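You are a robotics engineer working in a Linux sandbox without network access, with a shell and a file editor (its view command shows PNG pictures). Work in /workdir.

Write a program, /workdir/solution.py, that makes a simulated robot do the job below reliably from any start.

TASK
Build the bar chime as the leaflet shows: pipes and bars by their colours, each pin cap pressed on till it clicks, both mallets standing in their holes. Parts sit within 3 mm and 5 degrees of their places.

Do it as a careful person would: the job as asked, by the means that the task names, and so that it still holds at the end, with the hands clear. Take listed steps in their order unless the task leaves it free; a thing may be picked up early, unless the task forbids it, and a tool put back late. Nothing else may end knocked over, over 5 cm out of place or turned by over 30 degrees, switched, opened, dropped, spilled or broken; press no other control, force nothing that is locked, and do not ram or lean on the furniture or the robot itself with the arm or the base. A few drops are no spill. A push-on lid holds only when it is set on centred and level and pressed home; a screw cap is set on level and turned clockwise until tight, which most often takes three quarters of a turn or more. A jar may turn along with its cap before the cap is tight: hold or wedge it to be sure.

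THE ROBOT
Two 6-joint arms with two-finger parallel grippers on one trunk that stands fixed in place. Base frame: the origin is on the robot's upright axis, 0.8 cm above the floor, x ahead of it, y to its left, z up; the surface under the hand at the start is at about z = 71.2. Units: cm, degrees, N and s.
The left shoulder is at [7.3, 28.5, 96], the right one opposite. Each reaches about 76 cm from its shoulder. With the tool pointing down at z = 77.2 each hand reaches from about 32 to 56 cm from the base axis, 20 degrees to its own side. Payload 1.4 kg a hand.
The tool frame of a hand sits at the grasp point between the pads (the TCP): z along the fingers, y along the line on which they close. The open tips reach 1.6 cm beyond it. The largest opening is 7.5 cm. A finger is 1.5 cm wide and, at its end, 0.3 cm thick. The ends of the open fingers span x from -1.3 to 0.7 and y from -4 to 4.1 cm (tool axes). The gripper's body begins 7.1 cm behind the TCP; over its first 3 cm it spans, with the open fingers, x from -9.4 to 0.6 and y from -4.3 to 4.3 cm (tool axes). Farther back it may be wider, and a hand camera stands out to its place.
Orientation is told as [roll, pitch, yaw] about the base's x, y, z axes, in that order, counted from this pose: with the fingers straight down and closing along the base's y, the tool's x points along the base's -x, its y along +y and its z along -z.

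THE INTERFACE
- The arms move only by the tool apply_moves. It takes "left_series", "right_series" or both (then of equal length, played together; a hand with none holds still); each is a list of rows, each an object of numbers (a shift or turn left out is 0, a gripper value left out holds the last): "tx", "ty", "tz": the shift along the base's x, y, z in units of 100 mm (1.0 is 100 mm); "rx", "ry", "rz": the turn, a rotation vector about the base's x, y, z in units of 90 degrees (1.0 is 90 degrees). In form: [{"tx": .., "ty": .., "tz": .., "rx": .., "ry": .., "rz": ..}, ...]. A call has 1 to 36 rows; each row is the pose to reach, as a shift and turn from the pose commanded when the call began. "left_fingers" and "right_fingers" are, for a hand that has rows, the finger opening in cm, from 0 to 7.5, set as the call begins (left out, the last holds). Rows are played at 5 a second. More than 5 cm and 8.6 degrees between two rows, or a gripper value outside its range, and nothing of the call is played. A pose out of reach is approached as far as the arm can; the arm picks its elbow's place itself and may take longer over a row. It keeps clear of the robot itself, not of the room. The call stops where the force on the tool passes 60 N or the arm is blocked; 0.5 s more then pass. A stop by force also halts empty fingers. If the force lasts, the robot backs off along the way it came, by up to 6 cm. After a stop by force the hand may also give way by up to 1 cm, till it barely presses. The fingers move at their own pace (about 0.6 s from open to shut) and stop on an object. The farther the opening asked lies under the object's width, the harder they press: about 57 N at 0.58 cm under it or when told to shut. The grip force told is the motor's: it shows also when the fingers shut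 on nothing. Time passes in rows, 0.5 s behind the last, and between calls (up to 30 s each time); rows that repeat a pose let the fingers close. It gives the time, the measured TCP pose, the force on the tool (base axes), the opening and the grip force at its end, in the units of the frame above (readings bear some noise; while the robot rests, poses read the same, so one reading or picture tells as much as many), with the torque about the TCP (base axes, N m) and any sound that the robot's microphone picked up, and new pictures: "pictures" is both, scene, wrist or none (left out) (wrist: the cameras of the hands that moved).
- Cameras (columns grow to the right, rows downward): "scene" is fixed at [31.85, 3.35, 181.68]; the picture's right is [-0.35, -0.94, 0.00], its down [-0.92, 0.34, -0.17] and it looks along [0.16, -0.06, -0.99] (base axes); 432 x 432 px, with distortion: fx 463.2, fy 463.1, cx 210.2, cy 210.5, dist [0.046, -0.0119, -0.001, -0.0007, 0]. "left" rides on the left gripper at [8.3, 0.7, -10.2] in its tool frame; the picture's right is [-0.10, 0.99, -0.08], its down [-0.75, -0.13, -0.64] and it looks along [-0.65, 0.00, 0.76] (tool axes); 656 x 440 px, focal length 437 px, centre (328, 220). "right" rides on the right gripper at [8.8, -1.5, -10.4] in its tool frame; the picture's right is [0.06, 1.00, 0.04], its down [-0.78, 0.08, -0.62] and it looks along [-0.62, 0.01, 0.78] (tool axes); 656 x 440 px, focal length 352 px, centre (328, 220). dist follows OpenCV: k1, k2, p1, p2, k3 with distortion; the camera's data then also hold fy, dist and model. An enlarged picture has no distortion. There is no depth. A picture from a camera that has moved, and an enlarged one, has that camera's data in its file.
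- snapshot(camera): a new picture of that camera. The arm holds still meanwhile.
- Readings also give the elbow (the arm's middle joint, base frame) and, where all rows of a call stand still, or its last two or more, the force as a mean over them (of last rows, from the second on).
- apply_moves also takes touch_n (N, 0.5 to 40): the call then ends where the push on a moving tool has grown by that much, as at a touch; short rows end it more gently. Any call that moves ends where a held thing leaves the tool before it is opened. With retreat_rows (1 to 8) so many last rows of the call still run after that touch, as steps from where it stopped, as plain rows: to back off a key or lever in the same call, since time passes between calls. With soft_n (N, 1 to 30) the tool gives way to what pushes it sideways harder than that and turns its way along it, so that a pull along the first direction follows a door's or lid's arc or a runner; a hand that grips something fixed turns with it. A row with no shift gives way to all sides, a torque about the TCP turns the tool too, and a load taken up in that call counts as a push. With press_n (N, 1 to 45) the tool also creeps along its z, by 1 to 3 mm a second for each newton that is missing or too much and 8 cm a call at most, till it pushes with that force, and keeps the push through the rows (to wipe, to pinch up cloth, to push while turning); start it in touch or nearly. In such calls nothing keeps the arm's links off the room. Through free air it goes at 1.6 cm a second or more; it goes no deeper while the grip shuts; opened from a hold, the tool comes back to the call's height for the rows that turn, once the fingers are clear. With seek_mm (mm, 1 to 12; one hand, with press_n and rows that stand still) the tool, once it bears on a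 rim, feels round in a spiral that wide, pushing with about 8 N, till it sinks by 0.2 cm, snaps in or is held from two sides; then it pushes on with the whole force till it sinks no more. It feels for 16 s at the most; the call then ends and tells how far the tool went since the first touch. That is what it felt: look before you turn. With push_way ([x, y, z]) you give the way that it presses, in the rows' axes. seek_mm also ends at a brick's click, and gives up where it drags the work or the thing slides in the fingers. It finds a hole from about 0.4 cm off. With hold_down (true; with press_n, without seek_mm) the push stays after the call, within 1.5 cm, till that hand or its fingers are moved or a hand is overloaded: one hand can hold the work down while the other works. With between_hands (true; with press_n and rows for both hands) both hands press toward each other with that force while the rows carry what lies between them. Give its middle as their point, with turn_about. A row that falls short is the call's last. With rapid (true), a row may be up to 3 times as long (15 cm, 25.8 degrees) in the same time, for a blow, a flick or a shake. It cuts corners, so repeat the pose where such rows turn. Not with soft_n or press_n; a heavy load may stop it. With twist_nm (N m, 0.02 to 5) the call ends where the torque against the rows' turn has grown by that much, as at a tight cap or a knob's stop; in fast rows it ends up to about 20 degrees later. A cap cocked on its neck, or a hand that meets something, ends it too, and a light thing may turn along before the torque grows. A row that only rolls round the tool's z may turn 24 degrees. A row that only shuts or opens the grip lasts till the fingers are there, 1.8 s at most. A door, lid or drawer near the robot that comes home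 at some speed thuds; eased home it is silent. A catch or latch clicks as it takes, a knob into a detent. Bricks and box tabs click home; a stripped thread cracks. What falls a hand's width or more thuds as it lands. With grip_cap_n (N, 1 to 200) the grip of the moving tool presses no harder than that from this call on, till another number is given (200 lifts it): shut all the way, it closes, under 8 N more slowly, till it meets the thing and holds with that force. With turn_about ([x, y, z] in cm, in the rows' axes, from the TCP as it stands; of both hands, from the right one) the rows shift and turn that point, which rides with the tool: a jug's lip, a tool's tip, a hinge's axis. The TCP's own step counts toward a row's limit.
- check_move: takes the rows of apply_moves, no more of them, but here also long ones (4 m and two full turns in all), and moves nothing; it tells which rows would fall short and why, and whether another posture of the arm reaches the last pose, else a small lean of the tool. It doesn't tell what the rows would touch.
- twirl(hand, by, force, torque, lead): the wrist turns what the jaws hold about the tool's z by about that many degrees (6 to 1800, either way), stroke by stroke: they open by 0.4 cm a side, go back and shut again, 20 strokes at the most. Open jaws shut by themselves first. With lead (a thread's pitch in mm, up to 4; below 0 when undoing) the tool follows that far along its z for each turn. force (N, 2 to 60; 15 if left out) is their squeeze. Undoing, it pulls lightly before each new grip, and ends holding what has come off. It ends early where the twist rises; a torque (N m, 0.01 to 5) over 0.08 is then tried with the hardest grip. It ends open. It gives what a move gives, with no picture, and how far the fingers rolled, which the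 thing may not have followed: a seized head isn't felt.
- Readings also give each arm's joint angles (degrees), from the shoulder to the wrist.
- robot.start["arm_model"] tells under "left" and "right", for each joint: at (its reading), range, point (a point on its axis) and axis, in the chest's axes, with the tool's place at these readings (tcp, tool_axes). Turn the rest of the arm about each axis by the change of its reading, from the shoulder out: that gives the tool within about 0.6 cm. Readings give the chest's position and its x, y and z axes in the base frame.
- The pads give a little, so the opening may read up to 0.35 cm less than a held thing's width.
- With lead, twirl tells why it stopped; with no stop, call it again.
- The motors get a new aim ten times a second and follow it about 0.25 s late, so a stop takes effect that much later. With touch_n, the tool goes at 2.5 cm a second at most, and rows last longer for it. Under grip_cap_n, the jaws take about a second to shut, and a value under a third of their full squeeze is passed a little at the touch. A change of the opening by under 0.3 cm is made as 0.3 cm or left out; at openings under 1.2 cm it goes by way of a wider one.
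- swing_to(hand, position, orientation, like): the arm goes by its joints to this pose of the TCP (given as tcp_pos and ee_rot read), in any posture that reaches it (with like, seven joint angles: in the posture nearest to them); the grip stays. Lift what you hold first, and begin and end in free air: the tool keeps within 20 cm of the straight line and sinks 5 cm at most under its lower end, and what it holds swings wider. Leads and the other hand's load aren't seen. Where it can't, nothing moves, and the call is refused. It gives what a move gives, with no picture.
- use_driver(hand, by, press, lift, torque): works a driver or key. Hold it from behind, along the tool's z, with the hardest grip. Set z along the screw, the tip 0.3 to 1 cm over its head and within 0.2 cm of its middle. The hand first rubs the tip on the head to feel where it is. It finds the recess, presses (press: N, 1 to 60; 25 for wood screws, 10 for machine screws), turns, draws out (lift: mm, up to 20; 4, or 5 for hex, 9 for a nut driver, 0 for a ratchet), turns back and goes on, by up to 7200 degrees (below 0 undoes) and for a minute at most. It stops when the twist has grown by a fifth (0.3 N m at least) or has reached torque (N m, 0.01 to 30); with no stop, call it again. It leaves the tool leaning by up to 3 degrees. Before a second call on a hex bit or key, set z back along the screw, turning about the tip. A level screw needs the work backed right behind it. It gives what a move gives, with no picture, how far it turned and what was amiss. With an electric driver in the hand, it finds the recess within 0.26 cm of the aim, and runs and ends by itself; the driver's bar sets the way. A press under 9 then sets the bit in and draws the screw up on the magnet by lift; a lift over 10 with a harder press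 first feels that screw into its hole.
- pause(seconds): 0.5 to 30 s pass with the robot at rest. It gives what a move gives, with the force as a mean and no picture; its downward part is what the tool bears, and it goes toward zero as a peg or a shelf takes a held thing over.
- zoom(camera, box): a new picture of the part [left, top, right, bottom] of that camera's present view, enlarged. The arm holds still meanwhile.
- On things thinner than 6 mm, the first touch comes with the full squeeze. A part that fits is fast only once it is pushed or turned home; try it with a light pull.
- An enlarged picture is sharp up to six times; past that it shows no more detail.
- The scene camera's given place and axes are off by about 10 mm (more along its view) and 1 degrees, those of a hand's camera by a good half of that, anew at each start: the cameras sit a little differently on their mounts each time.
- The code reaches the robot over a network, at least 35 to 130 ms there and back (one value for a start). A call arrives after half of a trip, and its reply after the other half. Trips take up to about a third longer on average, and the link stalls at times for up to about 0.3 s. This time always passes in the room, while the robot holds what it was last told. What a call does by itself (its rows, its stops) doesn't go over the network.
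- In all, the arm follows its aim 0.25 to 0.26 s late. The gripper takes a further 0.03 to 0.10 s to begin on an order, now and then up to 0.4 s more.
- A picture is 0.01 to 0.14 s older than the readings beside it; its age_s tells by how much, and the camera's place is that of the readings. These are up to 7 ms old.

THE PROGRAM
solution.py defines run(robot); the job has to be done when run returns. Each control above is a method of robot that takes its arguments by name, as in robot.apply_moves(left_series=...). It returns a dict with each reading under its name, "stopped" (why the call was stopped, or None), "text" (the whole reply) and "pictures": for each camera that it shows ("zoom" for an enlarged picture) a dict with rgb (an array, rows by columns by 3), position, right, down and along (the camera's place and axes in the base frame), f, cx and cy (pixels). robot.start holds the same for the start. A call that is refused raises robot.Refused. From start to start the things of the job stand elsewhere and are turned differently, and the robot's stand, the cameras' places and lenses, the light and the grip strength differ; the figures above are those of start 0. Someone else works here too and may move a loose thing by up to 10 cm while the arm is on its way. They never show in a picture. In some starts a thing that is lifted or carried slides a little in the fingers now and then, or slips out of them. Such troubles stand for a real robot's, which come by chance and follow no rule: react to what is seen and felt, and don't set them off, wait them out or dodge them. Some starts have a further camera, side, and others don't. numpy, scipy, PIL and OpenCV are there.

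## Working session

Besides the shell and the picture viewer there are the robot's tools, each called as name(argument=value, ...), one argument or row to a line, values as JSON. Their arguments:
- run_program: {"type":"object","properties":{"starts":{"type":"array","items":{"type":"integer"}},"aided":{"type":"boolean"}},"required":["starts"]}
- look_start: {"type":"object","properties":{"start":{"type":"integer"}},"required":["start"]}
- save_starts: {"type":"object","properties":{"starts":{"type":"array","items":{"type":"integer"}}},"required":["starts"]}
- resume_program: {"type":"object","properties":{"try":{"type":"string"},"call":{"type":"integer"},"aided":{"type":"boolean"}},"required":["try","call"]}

Start 0 reads:
time_s: 0.0
left_tcp_pos: [27.19, -0.87, 99.03]
left_ee_rot: [-0.2, 0.1, -0.1]
left_force: [-0.8, 0.2, -0.3]
left_torque: [0.01, -0.01, 0.03]
left_width: 7.5
left_grasp_force: 0.1
left_joint angles: [50.2, 30.0, 0.0, 64.2, 85.7, 89.7, 50.1]
left_elbow: [15.71, 18.31, 118.91]
right_tcp_pos: [28.64, -27.08, 98.95]
right_ee_rot: [0.3, 0.2, -0.1]
right_force: [-0.3, 0.0, 0.6]
right_torque: [0.0, -0.01, -0.04]
right_width: 7.5
right_grasp_force: 0.0
right_joint angles: [6.0, 0.1, 0.0, 102.4, 77.7, 89.7, 6.0]
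right_elbow: [8.0, -29.8, 122.41]
chest position: [-0.01, -0.01, 96.01]
chest axes: [[1.0, 0.0, 0.0], [0.0, 1.0, 0.0], [0.0, 0.0, 1.0]]
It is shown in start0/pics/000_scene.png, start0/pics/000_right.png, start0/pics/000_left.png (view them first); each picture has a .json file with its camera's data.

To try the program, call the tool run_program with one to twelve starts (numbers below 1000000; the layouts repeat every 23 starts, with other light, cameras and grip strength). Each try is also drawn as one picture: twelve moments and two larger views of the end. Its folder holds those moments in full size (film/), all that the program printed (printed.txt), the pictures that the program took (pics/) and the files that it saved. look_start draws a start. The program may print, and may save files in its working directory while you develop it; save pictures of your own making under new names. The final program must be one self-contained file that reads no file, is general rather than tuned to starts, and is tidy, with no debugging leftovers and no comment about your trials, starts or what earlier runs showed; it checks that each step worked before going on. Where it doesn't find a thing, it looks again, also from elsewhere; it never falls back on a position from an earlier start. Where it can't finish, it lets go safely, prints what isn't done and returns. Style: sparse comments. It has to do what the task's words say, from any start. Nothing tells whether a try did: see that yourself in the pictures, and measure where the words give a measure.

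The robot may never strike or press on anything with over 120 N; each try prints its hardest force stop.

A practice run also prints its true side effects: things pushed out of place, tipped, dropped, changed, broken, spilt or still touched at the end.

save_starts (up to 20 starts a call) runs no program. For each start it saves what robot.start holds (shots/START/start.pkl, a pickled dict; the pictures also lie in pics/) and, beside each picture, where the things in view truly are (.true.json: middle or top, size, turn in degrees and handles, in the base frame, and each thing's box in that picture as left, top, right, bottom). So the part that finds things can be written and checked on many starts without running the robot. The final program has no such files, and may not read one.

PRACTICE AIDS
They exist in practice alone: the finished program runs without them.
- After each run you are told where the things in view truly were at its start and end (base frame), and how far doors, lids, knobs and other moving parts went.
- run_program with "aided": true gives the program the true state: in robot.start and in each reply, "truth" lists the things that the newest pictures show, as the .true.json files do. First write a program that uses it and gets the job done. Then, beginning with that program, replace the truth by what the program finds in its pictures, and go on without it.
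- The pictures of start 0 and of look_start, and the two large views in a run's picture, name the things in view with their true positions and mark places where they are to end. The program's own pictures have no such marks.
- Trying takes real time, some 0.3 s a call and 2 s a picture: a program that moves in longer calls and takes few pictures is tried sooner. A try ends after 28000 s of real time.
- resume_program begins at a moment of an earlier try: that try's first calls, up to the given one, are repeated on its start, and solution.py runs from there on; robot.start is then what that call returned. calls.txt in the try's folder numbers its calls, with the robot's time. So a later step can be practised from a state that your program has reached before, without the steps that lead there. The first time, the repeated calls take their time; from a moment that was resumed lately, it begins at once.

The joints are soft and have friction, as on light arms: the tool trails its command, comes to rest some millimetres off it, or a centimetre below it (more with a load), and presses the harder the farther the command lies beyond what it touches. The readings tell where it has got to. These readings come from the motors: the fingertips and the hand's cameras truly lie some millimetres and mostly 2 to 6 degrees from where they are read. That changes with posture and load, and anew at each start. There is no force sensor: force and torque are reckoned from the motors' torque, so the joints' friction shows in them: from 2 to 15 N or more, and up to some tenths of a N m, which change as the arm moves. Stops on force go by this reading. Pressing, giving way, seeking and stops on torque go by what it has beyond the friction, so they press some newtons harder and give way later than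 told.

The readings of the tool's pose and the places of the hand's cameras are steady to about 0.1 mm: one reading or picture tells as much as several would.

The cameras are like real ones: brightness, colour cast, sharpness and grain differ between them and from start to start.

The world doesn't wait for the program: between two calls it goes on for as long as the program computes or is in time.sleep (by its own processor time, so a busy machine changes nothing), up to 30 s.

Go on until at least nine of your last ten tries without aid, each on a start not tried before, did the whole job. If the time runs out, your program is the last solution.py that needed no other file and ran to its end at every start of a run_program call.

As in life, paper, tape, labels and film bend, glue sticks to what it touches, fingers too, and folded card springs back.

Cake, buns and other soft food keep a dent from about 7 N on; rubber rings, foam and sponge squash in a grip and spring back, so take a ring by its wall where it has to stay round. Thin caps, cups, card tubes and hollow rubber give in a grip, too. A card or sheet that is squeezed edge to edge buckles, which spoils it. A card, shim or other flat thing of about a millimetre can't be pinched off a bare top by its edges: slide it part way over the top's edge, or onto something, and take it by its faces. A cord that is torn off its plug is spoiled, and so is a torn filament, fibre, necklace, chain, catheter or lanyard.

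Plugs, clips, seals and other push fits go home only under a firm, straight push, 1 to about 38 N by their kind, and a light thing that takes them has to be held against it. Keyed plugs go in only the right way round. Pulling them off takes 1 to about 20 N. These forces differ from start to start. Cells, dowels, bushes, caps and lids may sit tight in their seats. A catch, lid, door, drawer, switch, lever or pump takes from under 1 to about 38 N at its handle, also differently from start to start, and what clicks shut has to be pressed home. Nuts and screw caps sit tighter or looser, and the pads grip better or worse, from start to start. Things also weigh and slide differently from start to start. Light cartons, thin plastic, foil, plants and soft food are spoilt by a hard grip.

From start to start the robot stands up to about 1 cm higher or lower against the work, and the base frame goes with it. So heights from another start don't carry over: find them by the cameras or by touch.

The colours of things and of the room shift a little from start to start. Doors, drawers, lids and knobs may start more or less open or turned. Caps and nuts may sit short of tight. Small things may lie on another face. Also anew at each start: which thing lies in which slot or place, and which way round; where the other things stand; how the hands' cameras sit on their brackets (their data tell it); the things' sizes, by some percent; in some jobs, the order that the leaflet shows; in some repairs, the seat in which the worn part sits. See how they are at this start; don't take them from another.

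```bash
cd /workdir; ls -laR . | head -60; cat start0/pics/*.json; nproc; free -g; python3 -V
```

```text
.:
total 16
drwxr-xr-x  4 agent agent 4096 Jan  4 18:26 .
drwxr-xr-x 22 root  root  4096 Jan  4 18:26 ..
drwxr-xr-x  2 agent agent 4096 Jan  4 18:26 pics
drwxr-xr-x  3 agent agent 4096 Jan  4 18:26 start0

./pics:
total 8
drwxr-xr-x 2 agent agent 4096 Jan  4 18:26 .
drwxr-xr-x 4 agent agent 4096 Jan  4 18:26 ..

./start0:
total 12
drwxr-xr-x 3 agent agent 4096 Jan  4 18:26 .
drwxr-xr-x 4 agent agent 4096 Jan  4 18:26 ..
drwxr-xr-x 2 agent agent 4096 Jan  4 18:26 pics

./start0/pics:
total 1160
drwxr-xr-x 2 agent agent   4096 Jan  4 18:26 .
drwxr-xr-x 3 agent agent   4096 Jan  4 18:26 ..
-rw-r--r-- 1 agent agent    197 Jan  1  1970 000_left.json
-rw-r--r-- 1 agent agent 426587 Jan  1  1970 000_left.png
-rw-r--r-- 1 agent agent    197 Jan  1  1970 000_right.json
-rw-r--r-- 1 agent agent 427360 Jan  1  1970 000_right.png
-rw-r--r-- 1 agent agent    273 Jan  1  1970 000_scene.json
-rw-r--r-- 1 agent agent 306548 Jan  1  1970 000_scene.png
{"position": [19.02, -0.02, 109.22], "right": [0.1023, 0.9919, 0.0755], "down": [0.7545, -0.1268, 0.6439], "along": [0.6482, -0.0089, -0.7614], "f": 437.0, "cx": 328.0, "cy": 220.0, "age_s": 0.036}{"position": [19.85, -28.61, 109.31], "right": [-0.0621, 0.9973, -0.0376], "down": [0.7813, 0.072, 0.6199], "along": [0.6209, 0.0091, -0.7838], "f": 352.0, "cx": 328.0, "cy": 220.0, "age_s": 0.027}{"position": [31.85, 3.35, 181.68], "right": [-0.3477, -0.9376, 0.0], "down": [-0.9242, 0.3428, -0.1682], "along": [0.1577, -0.0585, -0.9858], "f": 463.2, "cx": 210.2, "cy": 210.5, "fy": 463.1, "dist": [0.046, -0.0119, -0.001, -0.0007, 0], "model": "radial", "age_s": 0.08}2
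               total        used        free      shared  buff/cache   available
Mem:               3           0           3           0           0           3
Swap:              0           0           0
Python 3.13.15
```

View /workdir/start0/pics/000_scene.png

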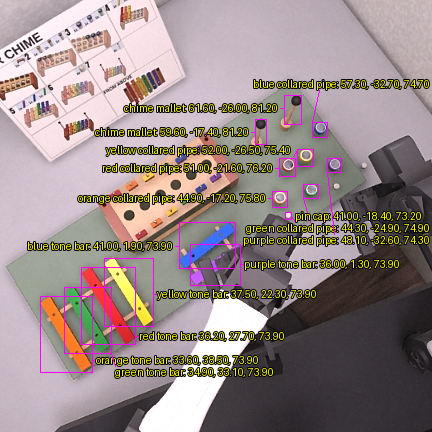

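View /workdir/start0/pics/000_right.png

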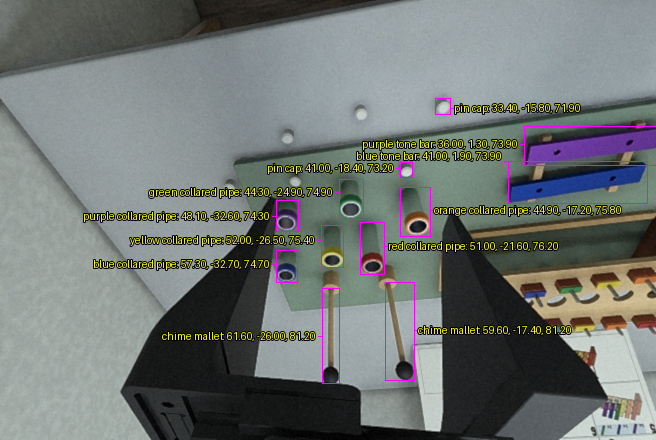

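View /workdir/start0/pics/000_left.png

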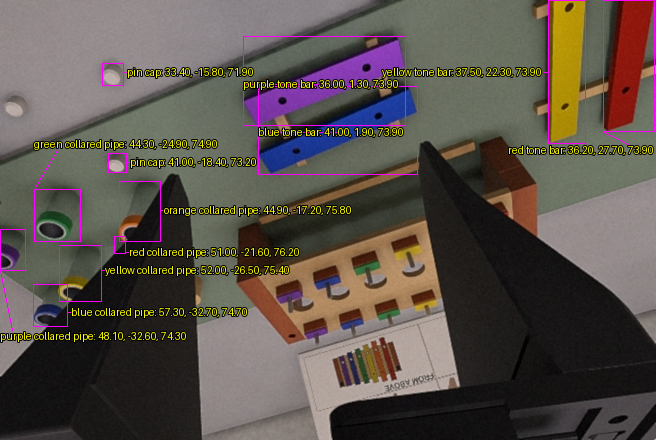

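save_starts(
  starts=[0,1,2,3,4,5,6,7,8,9,10,11],
)

```text
shots/0: start.pkl, pics/000_scene.true.json, pics/000_right.true.json, pics/000_left.true.json
shots/1: start.pkl, pics/000_scene.true.json, pics/000_right.true.json, pics/000_left.true.json
shots/2: start.pkl, pics/000_scene.true.json, pics/000_right.true.json, pics/000_left.true.json, pics/000_side.true.json
shots/3: start.pkl, pics/000_scene.true.json, pics/000_right.true.json, pics/000_left.true.json
shots/4: start.pkl, pics/000_scene.true.json, pics/000_right.true.json, pics/000_left.true.json, pics/000_side.true.json
shots/5: start.pkl, pics/000_scene.true.json, pics/000_right.true.json, pics/000_left.true.json, pics/000_side.true.json
shots/6: start.pkl, pics/000_scene.true.json, pics/000_right.true.json, pics/000_left.true.json, pics/000_side.true.json
shots/7: start.pkl, pics/000_scene.true.json, pics/000_right.true.json, pics/000_left.true.json, pics/000_side.true.json
shots/8: start.pkl, pics/000_scene.true.json, pics/000_right.true.json, pics/000_left.true.json
shots/9: start.pkl, pics/000_scene.true.json, pics/000_right.true.json, pics/000_left.true.json
shots/10: start.pkl, pics/000_scene.true.json, pics/000_right.true.json, pics/000_left.true.json, pics/000_side.true.json
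shots/11: start.pkl, pics/000_scene.true.json, pics/000_right.true.json, pics/000_left.true.json, pics/000_side.true.json
```

look_start(
  start=1,
)

```text
time_s: 0.0
left_tcp_pos: [27.14, 2.05, 99.18]
left_ee_rot: [-0.4, 0.1, -0.2]
left_force: [-0.1, 0.3, 0.9]
left_torque: [-0.02, -0.01, 0.0]
left_width: 7.5
left_grasp_force: 0.1
left_joint angles: [47.4, 24.0, 0.0, 72.8, 83.0, 89.7, 47.3]
left_elbow: [14.61, 20.6, 120.11]
right_tcp_pos: [29.84, -25.79, 99.08]
right_ee_rot: [0.4, 0.0, -0.1]
right_force: [-0.2, -0.1, 0.5]
right_torque: [0.0, -0.03, -0.02]
right_width: 7.5
right_grasp_force: 0.0
right_joint angles: [8.3, 2.9, 0.0, 99.2, 77.9, 89.6, 8.4]
right_elbow: [9.3, -29.5, 122.39]
chest position: [0.0, -0.02, 95.99]
chest axes: [[1.0, -0.0005, 0.0], [0.0005, 1.0, 0.0], [0.0, 0.0, 1.0]]
pictures: runs/002_start1/pics/000_scene.png, runs/002_start1/pics/000_right.png, runs/002_start1/pics/000_left.png
```

```bash
cd /workdir; ls -R shots/2; cat shots/0/pics/000_scene.true.json; echo; cat shots/0/pics/000_right.true.json; echo; python3 -c "
import pickle
d=pickle.load(open('shots/2/start.pkl','rb'))
for k,v in d.items():
    if k=='pictures':
        for c,p in v.items():
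            print(c,{a:(b if a!='rgb' else b.shape) for a,b in p.items()})
    else: print(k,v)
"; pip list 2>/dev/null
```

```text
shots/2:
pics
start.pkl

shots/2/pics:
000_left.json
000_left.png
000_left.true.json
000_right.json
000_right.png
000_right.true.json
000_scene.json
000_scene.png
000_scene.true.json
000_side.json
000_side.png
000_side.true.json
{"time_s": 0.0, "things": [{"name": "red collared pipe", "centre": [51.0, -21.6, 76.2], "size": [2.8, 2.7, 7.4], "yaw": 129.0, "tilt": 0, "foot_top_z": [72.6, 79.9], "box": [279, 158, 295, 176]}, {"name": "red tone bar", "centre": [36.2, 27.7, 73.9], "size": [2.5, 19.1, 0.8], "yaw": -77.0, "tilt": 0, "foot_top_z": [73.5, 74.3], "box": [81, 267, 135, 344]}, {"name": "orange collared pipe", "centre": [44.9, -17.2, 75.8], "size": [2.8, 2.7, 6.5], "yaw": 15.0, "tilt": 0, "foot_top_z": [72.6, 79.1], "box": [272, 191, 287, 207]}, {"name": "orange tone bar", "centre": [33.6, 38.5, 73.9], "size": [2.5, 18.1, 0.8], "yaw": -77.0, "tilt": 0, "foot_top_z": [73.5, 74.3], "box": [40, 296, 92, 372]}, {"name": "yellow collared pipe", "centre": [52.0, -26.5, 75.4], "size": [2.8, 2.7, 5.7], "yaw": -105.0, "tilt": 0, "foot_top_z": [72.6, 78.3], "box": [297, 149, 313, 166]}, {"name": "yellow tone bar", "centre": [37.5, 22.3, 73.9], "size": [2.5, 17.0, 0.8], "yaw": -77.0, "tilt": 0, "foot_top_z": [73.5, 74.3], "box": [104, 258, 153, 326]}, {"name": "green collared pipe", "centre": [44.3, -24.9, 74.9], "size": [2.8, 2.7, 4.8], "yaw": 45.0, "tilt": 0, "foot_top_z": [72.6, 77.3], "box": [303, 184, 318, 198]}, {"name": "green tone bar", "centre": [34.9, 33.1, 73.9], "size": [2.5, 15.7, 0.8], "yaw": -77.0, "tilt": 0, "foot_top_z": [73.5, 74.3], "box": [64, 287, 111, 353]}, {"name": "blue collared pipe", "centre": [57.3, -32.7, 74.7], "size":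 [2.8, 2.7, 4.2], "yaw": -78.0, "tilt": 0, "foot_top_z": [72.6, 76.8], "box": [312, 122, 327, 137]}, {"name": "blue tone bar", "centre": [41.0, 1.9, 73.9], "size": [2.5, 14.7, 0.8], "yaw": -164.0, "tilt": 0, "foot_top_z": [73.5, 74.3], "box": [179, 222, 235, 268]}, {"name": "purple collared pipe", "centre": [48.1, -32.6, 74.3], "size": [2.8, 2.7, 3.4], "yaw": 22.0, "tilt": 0, "foot_top_z": [72.6, 76.0], "box": [327, 158, 341, 172]}, {"name": "purple tone bar", "centre": [36.0, 1.3, 73.9], "size": [2.5, 13.6, 0.8], "yaw": -167.0, "tilt": 0, "foot_top_z": [73.5, 74.3], "box": [190, 244, 240, 285]}, {"name": "chime mallet", "centre": [59.6, -17.4, 81.2], "size": [2.2, 2.2, 17.2], "yaw": -77.0, "tilt": 2, "foot_top_z": [72.5, 89.8], "box": [255, 119, 266, 144]}, {"name": "chime mallet", "centre": [61.6, -26.0, 81.2], "size": [2.2, 2.2, 17.2], "yaw": -77.0, "tilt": 0, "foot_top_z": [72.6, 89.8], "box": [284, 95, 301, 124]}, {"name": "pin cap", "centre": [33.4, -15.8, 71.9], "size": [1.3, 1.3, 1.3], "yaw": 47.0, "tilt": 0, "foot_top_z": [71.2, 72.6]}, {"name": "pin cap", "centre": [41.0, -18.4, 73.2], "size": [1.3, 1.3, 1.3], "yaw": -14.0, "tilt": 0, "foot_top_z": [72.6, 73.9], "box": [285, 212, 291, 219]}]}
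{"time_s": 0.0, "things": [{"name": "red collared pipe", "centre": [51.0, -21.6, 76.2], "size": [2.8, 2.7, 7.4], "yaw": 129.0, "tilt": 0, "foot_top_z": [72.6, 79.9], "box": [360, 222, 384, 274]}, {"name": "red tone bar", "centre": [36.2, 27.7, 73.9], "size": [2.5, 19.1, 0.8], "yaw": -77.0, "tilt": 0, "foot_top_z": [73.5, 74.3]}, {"name": "orange collared pipe", "centre": [44.9, -17.2, 75.8], "size": [2.8, 2.7, 6.5], "yaw": 15.0, "tilt": 0, "foot_top_z": [72.6, 79.1], "box": [400, 187, 430, 236]}, {"name": "orange tone bar", "centre": [33.6, 38.5, 73.9], "size": [2.5, 18.1, 0.8], "yaw": -77.0, "tilt": 0, "foot_top_z": [73.5, 74.3]}, {"name": "yellow collared pipe", "centre": [52.0, -26.5, 75.4], "size": [2.8, 2.7, 5.7], "yaw": -105.0, "tilt": 0, "foot_top_z": [72.6, 78.3], "box": [321, 225, 343, 267]}, {"name": "yellow tone bar", "centre": [37.5, 22.3, 73.9], "size": [2.5, 17.0, 0.8], "yaw": -77.0, "tilt": 0, "foot_top_z": [73.5, 74.3]}, {"name": "green collared pipe", "centre": [44.3, -24.9, 74.9], "size": [2.8, 2.7, 4.8], "yaw": 45.0, "tilt": 0, "foot_top_z": [72.6, 77.3], "box": [339, 179, 363, 219]}, {"name": "green tone bar", "centre": [34.9, 33.1, 73.9], "size": [2.5, 15.7, 0.8], "yaw": -77.0, "tilt": 0, "foot_top_z": [73.5, 74.3]}, {"name": "blue collared pipe", "centre": [57.3, -32.7, 74.7], "size": [2.8, 2.7, 4.2], "yaw": -78.0, "tilt": 0, "foot_top_z": [72.6, 76.8], "box": [276, 250, 297, 282]}, {"name": "blue tone bar", "centre": [41.0, 1.9, 73.9], "size": [2.5, 14.7, 0.8], "yaw": -164.0, "tilt": 0, "foot_top_z": [73.5, 74.3], "box": [508, 161, 647, 203]}, {"name": "purple collared pipe", "centre": [48.1, -32.6, 74.3], "size": [2.8, 2.7, 3.4], "yaw": 22.0, "tilt": 0, "foot_top_z": [72.6, 76.0], "box": [276, 200, 298, 231]}, {"name": "purple tone bar", "centre":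 [36.0, 1.3, 73.9], "size": [2.5, 13.6, 0.8], "yaw": -167.0, "tilt": 0, "foot_top_z": [73.5, 74.3], "box": [524, 126, 656, 165]}, {"name": "chime mallet", "centre": [59.6, -17.4, 81.2], "size": [2.2, 2.2, 17.2], "yaw": -77.0, "tilt": 2, "foot_top_z": [72.5, 89.8], "box": [385, 282, 414, 380]}, {"name": "chime mallet", "centre": [61.6, -26.0, 81.2], "size": [2.2, 2.2, 17.2], "yaw": -77.0, "tilt": 0, "foot_top_z": [72.6, 89.8], "box": [322, 288, 339, 383]}, {"name": "pin cap", "centre": [33.4, -15.8, 71.9], "size": [1.3, 1.3, 1.3], "yaw": 47.0, "tilt": 0, "foot_top_z": [71.2, 72.6], "box": [435, 98, 450, 114]}, {"name": "pin cap", "centre": [41.0, -18.4, 73.2], "size": [1.3, 1.3, 1.3], "yaw": -14.0, "tilt": 0, "foot_top_z": [72.6, 73.9], "box": [400, 162, 412, 177]}]}
stopped None
text time_s: 0.0
left_tcp_pos: [30.83, 37.59, 99.94]
left_ee_rot: [0.5, 0.3, 0.0]
left_force: [-0.2, 0.5, 0.4]
left_torque: [0.03, -0.01, -0.05]
left_width: 7.49
left_grasp_force: 0.1
left_joint angles: [-14.2, 6.6, 0.0, 93.2, 80.2, 90.6, -14.2]
left_elbow: [10.89, 31.21, 122.21]
right_tcp_pos: [32.03, -28.28, 99.98]
right_ee_rot: [0.1, 0.1, -0.1]
right_force: [-0.1, 0.0, -0.1]
right_torque: [0.01, -0.01, 0.0]
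right_width: 7.49
right_grasp_force: 0.0
right_joint angles: [3.1, 7.3, 0.0, 92.3, 80.4, 89.9, 3.2]
right_elbow: [11.28, -29.69, 122.18]
chest position: [0.01, -0.01, 95.99]
chest axes: [[1.0, -0.0001, 0.0], [0.0001, 1.0, 0.0], [0.0, 0.0, 1.0]]
time_s 0.0
left_tcp_pos [30.83, 37.59, 99.94]
left_ee_rot [0.5, 0.3, 0.0]
left_force [-0.2, 0.5, 0.4]
left_torque [0.03, -0.01, -0.05]
left_width 7.49
left_grasp_force 0.1
left_joint angles [-14.2, 6.6, 0.0, 93.2, 80.2, 90.6, -14.2]
left_elbow [10.89, 31.21, 122.21]
right_tcp_pos [32.03, -28.28, 99.98]
right_ee_rot [0.1, 0.1, -0.1]
right_force [-0.1, 0.0, -0.1]
right_torque [0.01, -0.01, 0.0]
right_width 7.49
right_grasp_force 0.0
right_joint angles [3.1, 7.3, 0.0, 92.3, 80.4, 89.9, 3.2]
right_elbow [11.28, -29.69, 122.18]
chest position [0.01, -0.01, 95.99]
chest axes [[1.0, -0.0001, 0.0], [0.0001, 1.0, 0.0], [0.0, 0.0, 1.0]]
scene {'position': array([ 31.79,  12.61, 183.18]), 'right': array([-0.7732, -0.6342,  0.    ]), 'down': array([-0.6199,  0.7558, -0.2111]), 'along': array([ 0.1339, -0.1632, -0.9775]), 'f': 384.6, 'cx': 206.8, 'cy': 217.6, 'fy': 384.7, 'dist': array([ 0.0729, -0.0228, -0.0001,  0.0008,  0.    ]), 'model': 'radial', 'age_s': 0.048, 'rgb': (432, 432, 3)}
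right {'position': array([ 23.58, -28.81, 109.94]), 'right': array([-0.0608,  0.9967,  0.0546]), 'down': array([0.767 , 0.0116, 0.6415]), 'along': array([ 0.6388,  0.0808, -0.7651]), 'f': 419.4, 'cx': 328.0, 'cy': 220.0, 'age_s': 0.032, 'rgb': (440, 656, 3)}
left {'position': array([ 22.48,  38.09, 110.02]), 'right': array([0.0271, 0.9991, 0.032 ]), 'down': array([ 0.8353, -0.0402,  0.5484]), 'along': array([ 0.5492,  0.0118, -0.8356]), 'f': 414.9, 'cx': 328.0, 'cy': 220.0, 'age_s': 0.033, 'rgb': (440, 656, 3)}
side {'position': array([ 91.35,  48.9 , 161.66]), 'right': array([-0.7514,  0.6599,  0.    ]), 'down': array([ 0.5096,  0.5802, -0.6354]), 'along': array([-0.4193, -0.4774, -0.7722]), 'f': 514.0, 'cx': 347.3, 'cy': 239.8, 'fy': 512.4, 'dist': array([-0.1493,  0.0304, -0.0006,  0.0003,  0.    ]), 'model': 'radial', 'age_s': 0.046, 'rgb': (488, 656, 3)}
arm_model {'left': {'at': [-14.24, 6.65, 0.0, 93.23, 80.25, 90.55, -14.23], 'range': [[-148.0, 173.0], [-88.0, 118.0], [0.0, 0.0], [2.0, 175.0], [-88.0, 88.0], [2.0, 178.0], [-118.0, 118.0]], 'point': [[6.0, 30.0, -4.09], [7.94, 30.49, 0.0], [7.94, 30.49, 0.0], [10.9, 31.24, 26.22], [35.29, 37.43, 27.93], [39.11, 38.4, 20.52], [35.26, 37.46, 17.0]], 'axis': [[0.0, 0.0, -1.0], [-0.2461, 0.9693, 0.0], [0.0, 0.0, 0.0], [-0.2461, 0.9693, 0.0], [-0.2461, 0.9693, 0.0], [0.9693, 0.2461, -0.0021], [0.0044, -0.0088, 1.0]], 'slides': [False, False, False, False, False, False, False], 'tcp': [30.8, 37.58, 3.92], 'tool_axes': [[-1.0, -0.0003, 0.0044], [-0.0002, 1.0, 0.0088], [-0.0044, 0.0088, -1.0]]}, 'right': {'at': [3.15, 7.29, 0.0, 92.32, 80.45, 89.87, 3.23], 'range': [[-148.0, 173.0], [-88.0, 118.0], [0.0, 0.0], [2.0, 175.0], [-88.0, 88.0], [2.0, 178.0], [-118.0, 118.0]], 'point': [[6.0, -30.0, -4.09], [8.0, -29.89, 0.0], [8.0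, -29.89, 0.0], [11.34, -29.7, 26.19], [36.46, -28.32, 28.01], [40.4, -28.11, 20.6], [36.45, -28.32, 17.08]], 'axis': [[0.0, 0.0, 1.0], [-0.0549, 0.9985, 0.0], [0.0, 0.0, 0.0], [-0.0549, 0.9985, 0.0], [-0.0549, 0.9985, 0.0], [-0.9985, -0.0549, 0.0011], [-0.0013, 0.0021, -1.0]], 'slides': [False, False, False, False, False, False, False], 'tcp': [32.03, -28.28, 3.98], 'tool_axes': [[-1.0, 0.0014, 0.0013], [0.0014, 1.0, 0.0021], [-0.0013, 0.0021, -1.0]]}}
```

View /workdir/runs/002_start1/pics/000_scene.png

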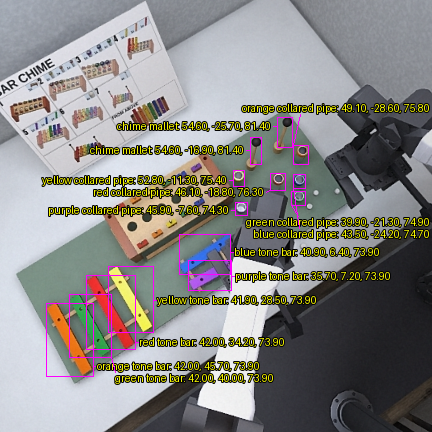

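```bash
cd /workdir; cat > solution.py <<'E'
import numpy as np, pickle
from PIL import Image
def run(robot):
    print(robot.start.get('truth'))
    for i,b in enumerate([[0,0,190,170],[0,40,72,112],[40,20,112,92],[90,0,162,72],[0,90,72,162],[50,70,122,142],[110,50,182,122],[90,130,250,290],[100,180,180,260],[165,145,245,225],[240,85,380,225],[30,245,170,385]]):
        r=robot.zoom(camera='scene',box=b)
        p=r['pictures']['zoom']
        print({k:v for k,v in p.items() if k!='rgb'},p['rgb'].shape, r['text'])
        print(r.keys())
    print(r.get('truth'))
E
python3 - <<'E'
from PIL import Image
W=Image.new('RGB',(432*4,432*3))
for i in range(12):
    W.paste(Image.open(f'/workdir/shots/{i}/pics/000_scene.png'),(432*(i%4),432*(i//4)))
W.save('/workdir/m.png')
E
```

```text
(no output)
```

run_program(
  starts=[0],
  aided=true,
)

```text
start 0: the program ran to its end; ended at 1 s after 12 calls; force stops 0; side effects: none; picture: runs/003_start0/film.png
truly, at the start (base frame, cm): red collared pipe middle [51.0, -21.6, 76.2], turned 129.0 degrees; red tone bar middle [36.2, 27.7, 73.9], turned -77.0 degrees; orange collared pipe middle [44.9, -17.2, 75.8], turned 15.0 degrees; orange tone bar middle [33.6, 38.5, 73.9], turned -77.0 degrees; yellow collared pipe middle [52.0, -26.5, 75.4], turned -105.0 degrees; yellow tone bar middle [37.5, 22.3, 73.9], turned -77.0 degrees; green collared pipe middle [44.3, -24.9, 74.9], turned 45.0 degrees; green tone bar middle [34.9, 33.1, 73.9], turned -77.0 degrees; blue collared pipe middle [57.3, -32.7, 74.7], turned -78.0 degrees; blue tone bar middle [41.0, 1.9, 73.9], turned -164.0 degrees; purple collared pipe middle [48.1, -32.6, 74.3], turned 22.0 degrees; purple tone bar middle [36.0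, 1.3, 73.9], turned -167.0 degrees; chime mallet middle [59.6, -17.4, 81.2], turned -77.0 degrees; chime mallet middle [61.6, -26.0, 81.2], turned -77.0 degrees; pin cap middle [33.4, -15.8, 71.9], turned 47.0 degrees; pin cap middle [41.0, -18.4, 73.2], turned -14.0 degrees
truly, at the end (base frame, cm): red collared pipe middle [51.0, -21.6, 76.2], turned 129.0 degrees; red tone bar middle [36.2, 27.7, 73.9], turned -77.0 degrees; orange collared pipe middle [44.9, -17.2, 75.8], turned 15.0 degrees; orange tone bar middle [33.6, 38.5, 73.9], turned -77.0 degrees; yellow collared pipe middle [52.0, -26.5, 75.4], turned -105.0 degrees; yellow tone bar middle [37.5, 22.3, 73.9], turned -77.0 degrees; green collared pipe middle [44.3, -24.9, 74.9], turned 45.0 degrees; green tone bar middle [34.9, 33.1, 73.9], turned -77.0 degrees; blue collared pipe middle [57.3, -32.7, 74.7], turned -78.0 degrees; blue tone bar middle [41.0, 1.9, 73.9], turned -164.0 degrees; purple collared pipe middle [48.1, -32.6, 74.3], turned 22.0 degrees; purple tone bar middle [36.0, 1.3, 73.9], turned -167.0 degrees; chime mallet middle [59.6, -17.4, 81.2], turned -77.0 degrees; chime mallet middle [61.6, -26.0, 81.2], turned -77.0 degrees; pin cap middle [33.4, -15.8, 71.9], turned 47.0 degrees; pin cap middle [41.0, -18.4, 73.2], turned -14.0 degrees
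ray([-0.9242,  0.3428, -0.1682]), 'along': array([ 0.1577, -0.0585, -0.9858]), 'f': 1437.1, 'cx': 555.2, 'cy': -106.6, 'age_s': 0.088} (432, 432, 3) 3.10 times; it has an f, cx and cy of its own
dict_keys(['stopped', 'text', '3.10 times; it has an f, cx and cy of its own', 'truth', 'pictures'])
[{'name': 'red collared pipe', 'centre': [51.0, -21.6, 76.2], 'size': [2.8, 2.7, 7.4], 'yaw': 129.0, 'tilt': 0, 'foot_top_z': [72.6, 79.9]}, {'name': 'red tone bar', 'centre': [36.2, 27.7, 73.9], 'size': [2.5, 19.1, 0.8], 'yaw': -77.0, 'tilt': 0, 'foot_top_z': [73.5, 74.3]}, {'name': 'orange collared pipe', 'centre': [44.9, -17.2, 75.8], 'size': [2.8, 2.7, 6.5], 'yaw': 15.0, 'tilt': 0, 'foot_top_z': [72.6, 79.1]}, {'name': 'orange tone bar', 'centre': [33.6, 38.5, 73.9], 'size': [2.5, 18.1, 0.8], 'yaw': -77.0, 'tilt': 0, 'foot_top_z': [73.5, 74.3]}, {'name': 'yellow collared pipe', 'centre': [52.0, -26.5, 75.4], 'size': [2.8, 2.7, 5.7], 'yaw': -105.0, 'tilt': 0, 'foot_top_z': [72.6, 78.3]}, {'name': 'yellow tone bar', 'centre': [37.5, 22.3, 73.9], 'size': [2.5, 17.0, 0.8], 'yaw': -77.0, 'tilt': 0, 'foot_top_z': [73.5, 74.3]}, {'name': 'green collared pipe', 'centre': [44.3, -24.9, 74.9], 'size': [2.8, 2.7, 4.8], 'yaw': 45.0, 'tilt': 0, 'foot_top_z': [72.6, 77.3]}, {'name': 'green tone bar', 'centre': [34.9, 33.1, 73.9], 'size': [2.5, 15.7, 0.8], 'yaw': -77.0, 'tilt': 0, 'foot_top_z': [73.5, 74.3]}, {'name': 'blue collared pipe', 'centre': [57.3, -32.7, 74.7], 'size': [2.8, 2.7, 4.2], 'yaw': -78.0, 'tilt': 0, 'foot_top_z': [72.6, 76.8]}, {'name': 'blue tone bar', 'centre': [41.0, 1.9, 73.9], 'size': [2.5, 14.7, 0.8], 'yaw': -164.0, 'tilt': 0, 'foot_top_z': [73.5, 74.3]}, {'name': 'purple collared pipe', 'centre': [48.1, -32.6, 74.3], 'size': [2.8, 2.7, 3.4], 'yaw': 22.0, 'tilt': 0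, 'foot_top_z': [72.6, 76.0]}, {'name': 'purple tone bar', 'centre': [36.0, 1.3, 73.9], 'size': [2.5, 13.6, 0.8], 'yaw': -167.0, 'tilt': 0, 'foot_top_z': [73.5, 74.3]}, {'name': 'chime mallet', 'centre': [59.6, -17.4, 81.2], 'size': [2.2, 2.2, 17.2], 'yaw': -77.0, 'tilt': 2, 'foot_top_z': [72.5, 89.8]}, {'name': 'chime mallet', 'centre': [61.6, -26.0, 81.2], 'size': [2.2, 2.2, 17.2], 'yaw': -77.0, 'tilt': 0, 'foot_top_z': [72.6, 89.8]}, {'name': 'pin cap', 'centre': [33.4, -15.8, 71.9], 'size': [1.3, 1.3, 1.3], 'yaw': 47.0, 'tilt': 0, 'foot_top_z': [71.2, 72.6]}, {'name': 'pin cap', 'centre': [41.0, -18.4, 73.2], 'size': [1.3, 1.3, 1.3], 'yaw': -14.0, 'tilt': 0, 'foot_top_z': [72.6, 73.9]}]
```

View /workdir/m.png

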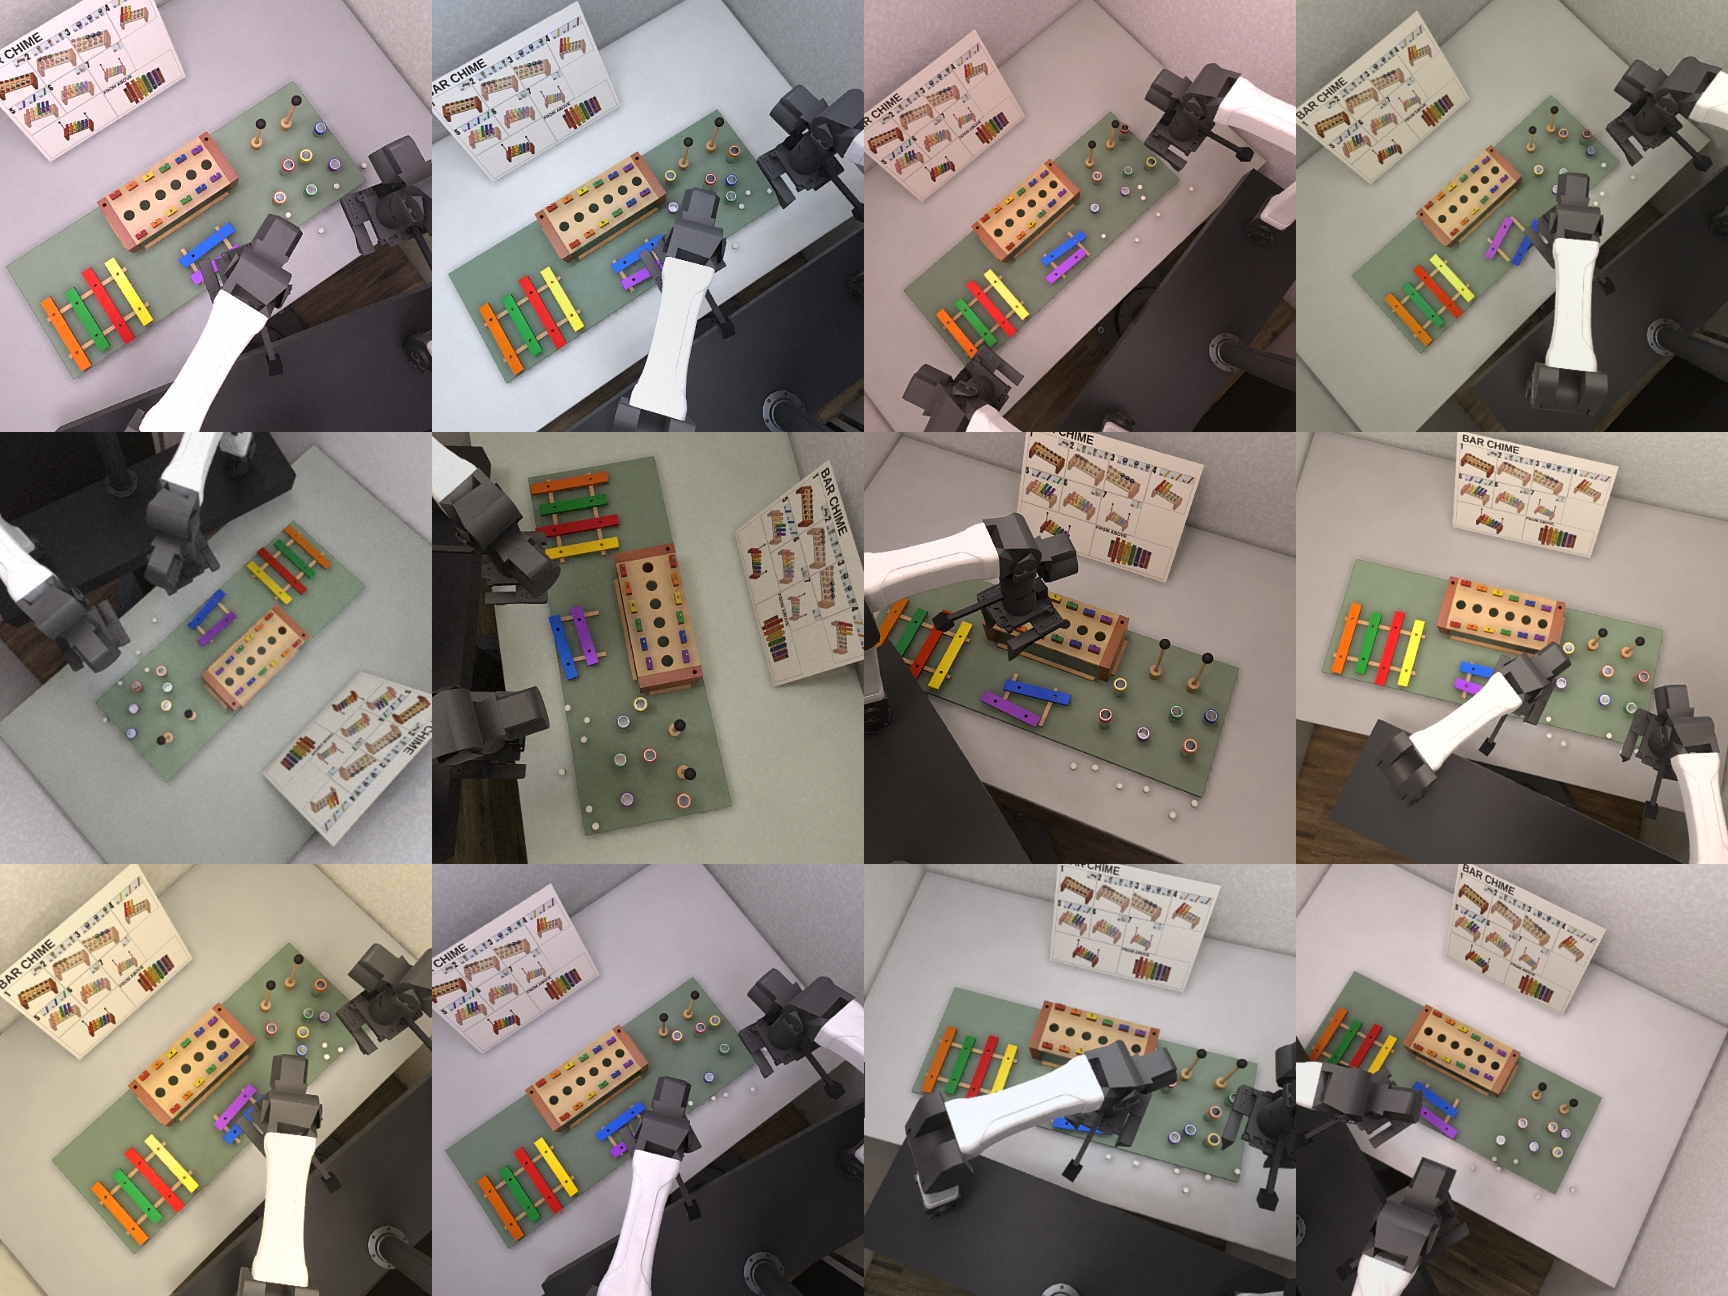

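```bash
cd /workdir; ls runs/003_start0 runs/003_start0/pics runs/003_start0/film; cat runs/003_start0/calls.txt | head -3; python3 - <<'E'
from PIL import Image
import glob
fs=sorted(glob.glob('/workdir/runs/003_start0/pics/*zoom*.png'))
print(fs)
W=Image.new('RGB',(648*3,648*2))
for i,f in enumerate(fs[1:7]):
    W.paste(Image.open(f).resize((648,648),Image.LANCZOS),(648*(i%3),648*(i//3)))
W.save('/workdir/m.png')
W=Image.new('RGB',(648*3,648*2))
for i,f in enumerate(fs[:1]+fs[7:]):
    W.paste(Image.open(f).resize((648,648),Image.LANCZOS),(648*(i%3),648*(i//3)))
W.save('/workdir/m2.png')
E
```

```text
runs/003_start0:
calls.txt
film
film.png
pics
printed.txt
solution.py

runs/003_start0/film:
00_0s.png
01_0s.png
02_0s.png
03_0s.png
04_0s.png
05_0s.png
06_1s.png
07_1s.png
08_1s.png
09_1s.png
10_1s.png
11_1s.png

runs/003_start0/pics:
000_left.json
000_left.png
000_right.json
000_right.png
000_scene.json
000_scene.png
001_zoom.json
001_zoom.png
002_zoom.json
002_zoom.png
003_zoom.json
003_zoom.png
004_zoom.json
004_zoom.png
005_zoom.json
005_zoom.png
006_zoom.json
006_zoom.png
007_zoom.json
007_zoom.png
008_zoom.json
008_zoom.png
009_zoom.json
009_zoom.png
010_zoom.json
010_zoom.png
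011_zoom.json
011_zoom.png
012_zoom.json
012_zoom.png
1 0.1 s zoom
2 0.2 s zoom
3 0.3 s zoom
['/workdir/runs/003_start0/pics/001_zoom.png', '/workdir/runs/003_start0/pics/002_zoom.png', '/workdir/runs/003_start0/pics/003_zoom.png', '/workdir/runs/003_start0/pics/004_zoom.png', '/workdir/runs/003_start0/pics/005_zoom.png', '/workdir/runs/003_start0/pics/006_zoom.png', '/workdir/runs/003_start0/pics/007_zoom.png', '/workdir/runs/003_start0/pics/008_zoom.png', '/workdir/runs/003_start0/pics/009_zoom.png', '/workdir/runs/003_start0/pics/010_zoom.png', '/workdir/runs/003_start0/pics/011_zoom.png', '/workdir/runs/003_start0/pics/012_zoom.png']
```

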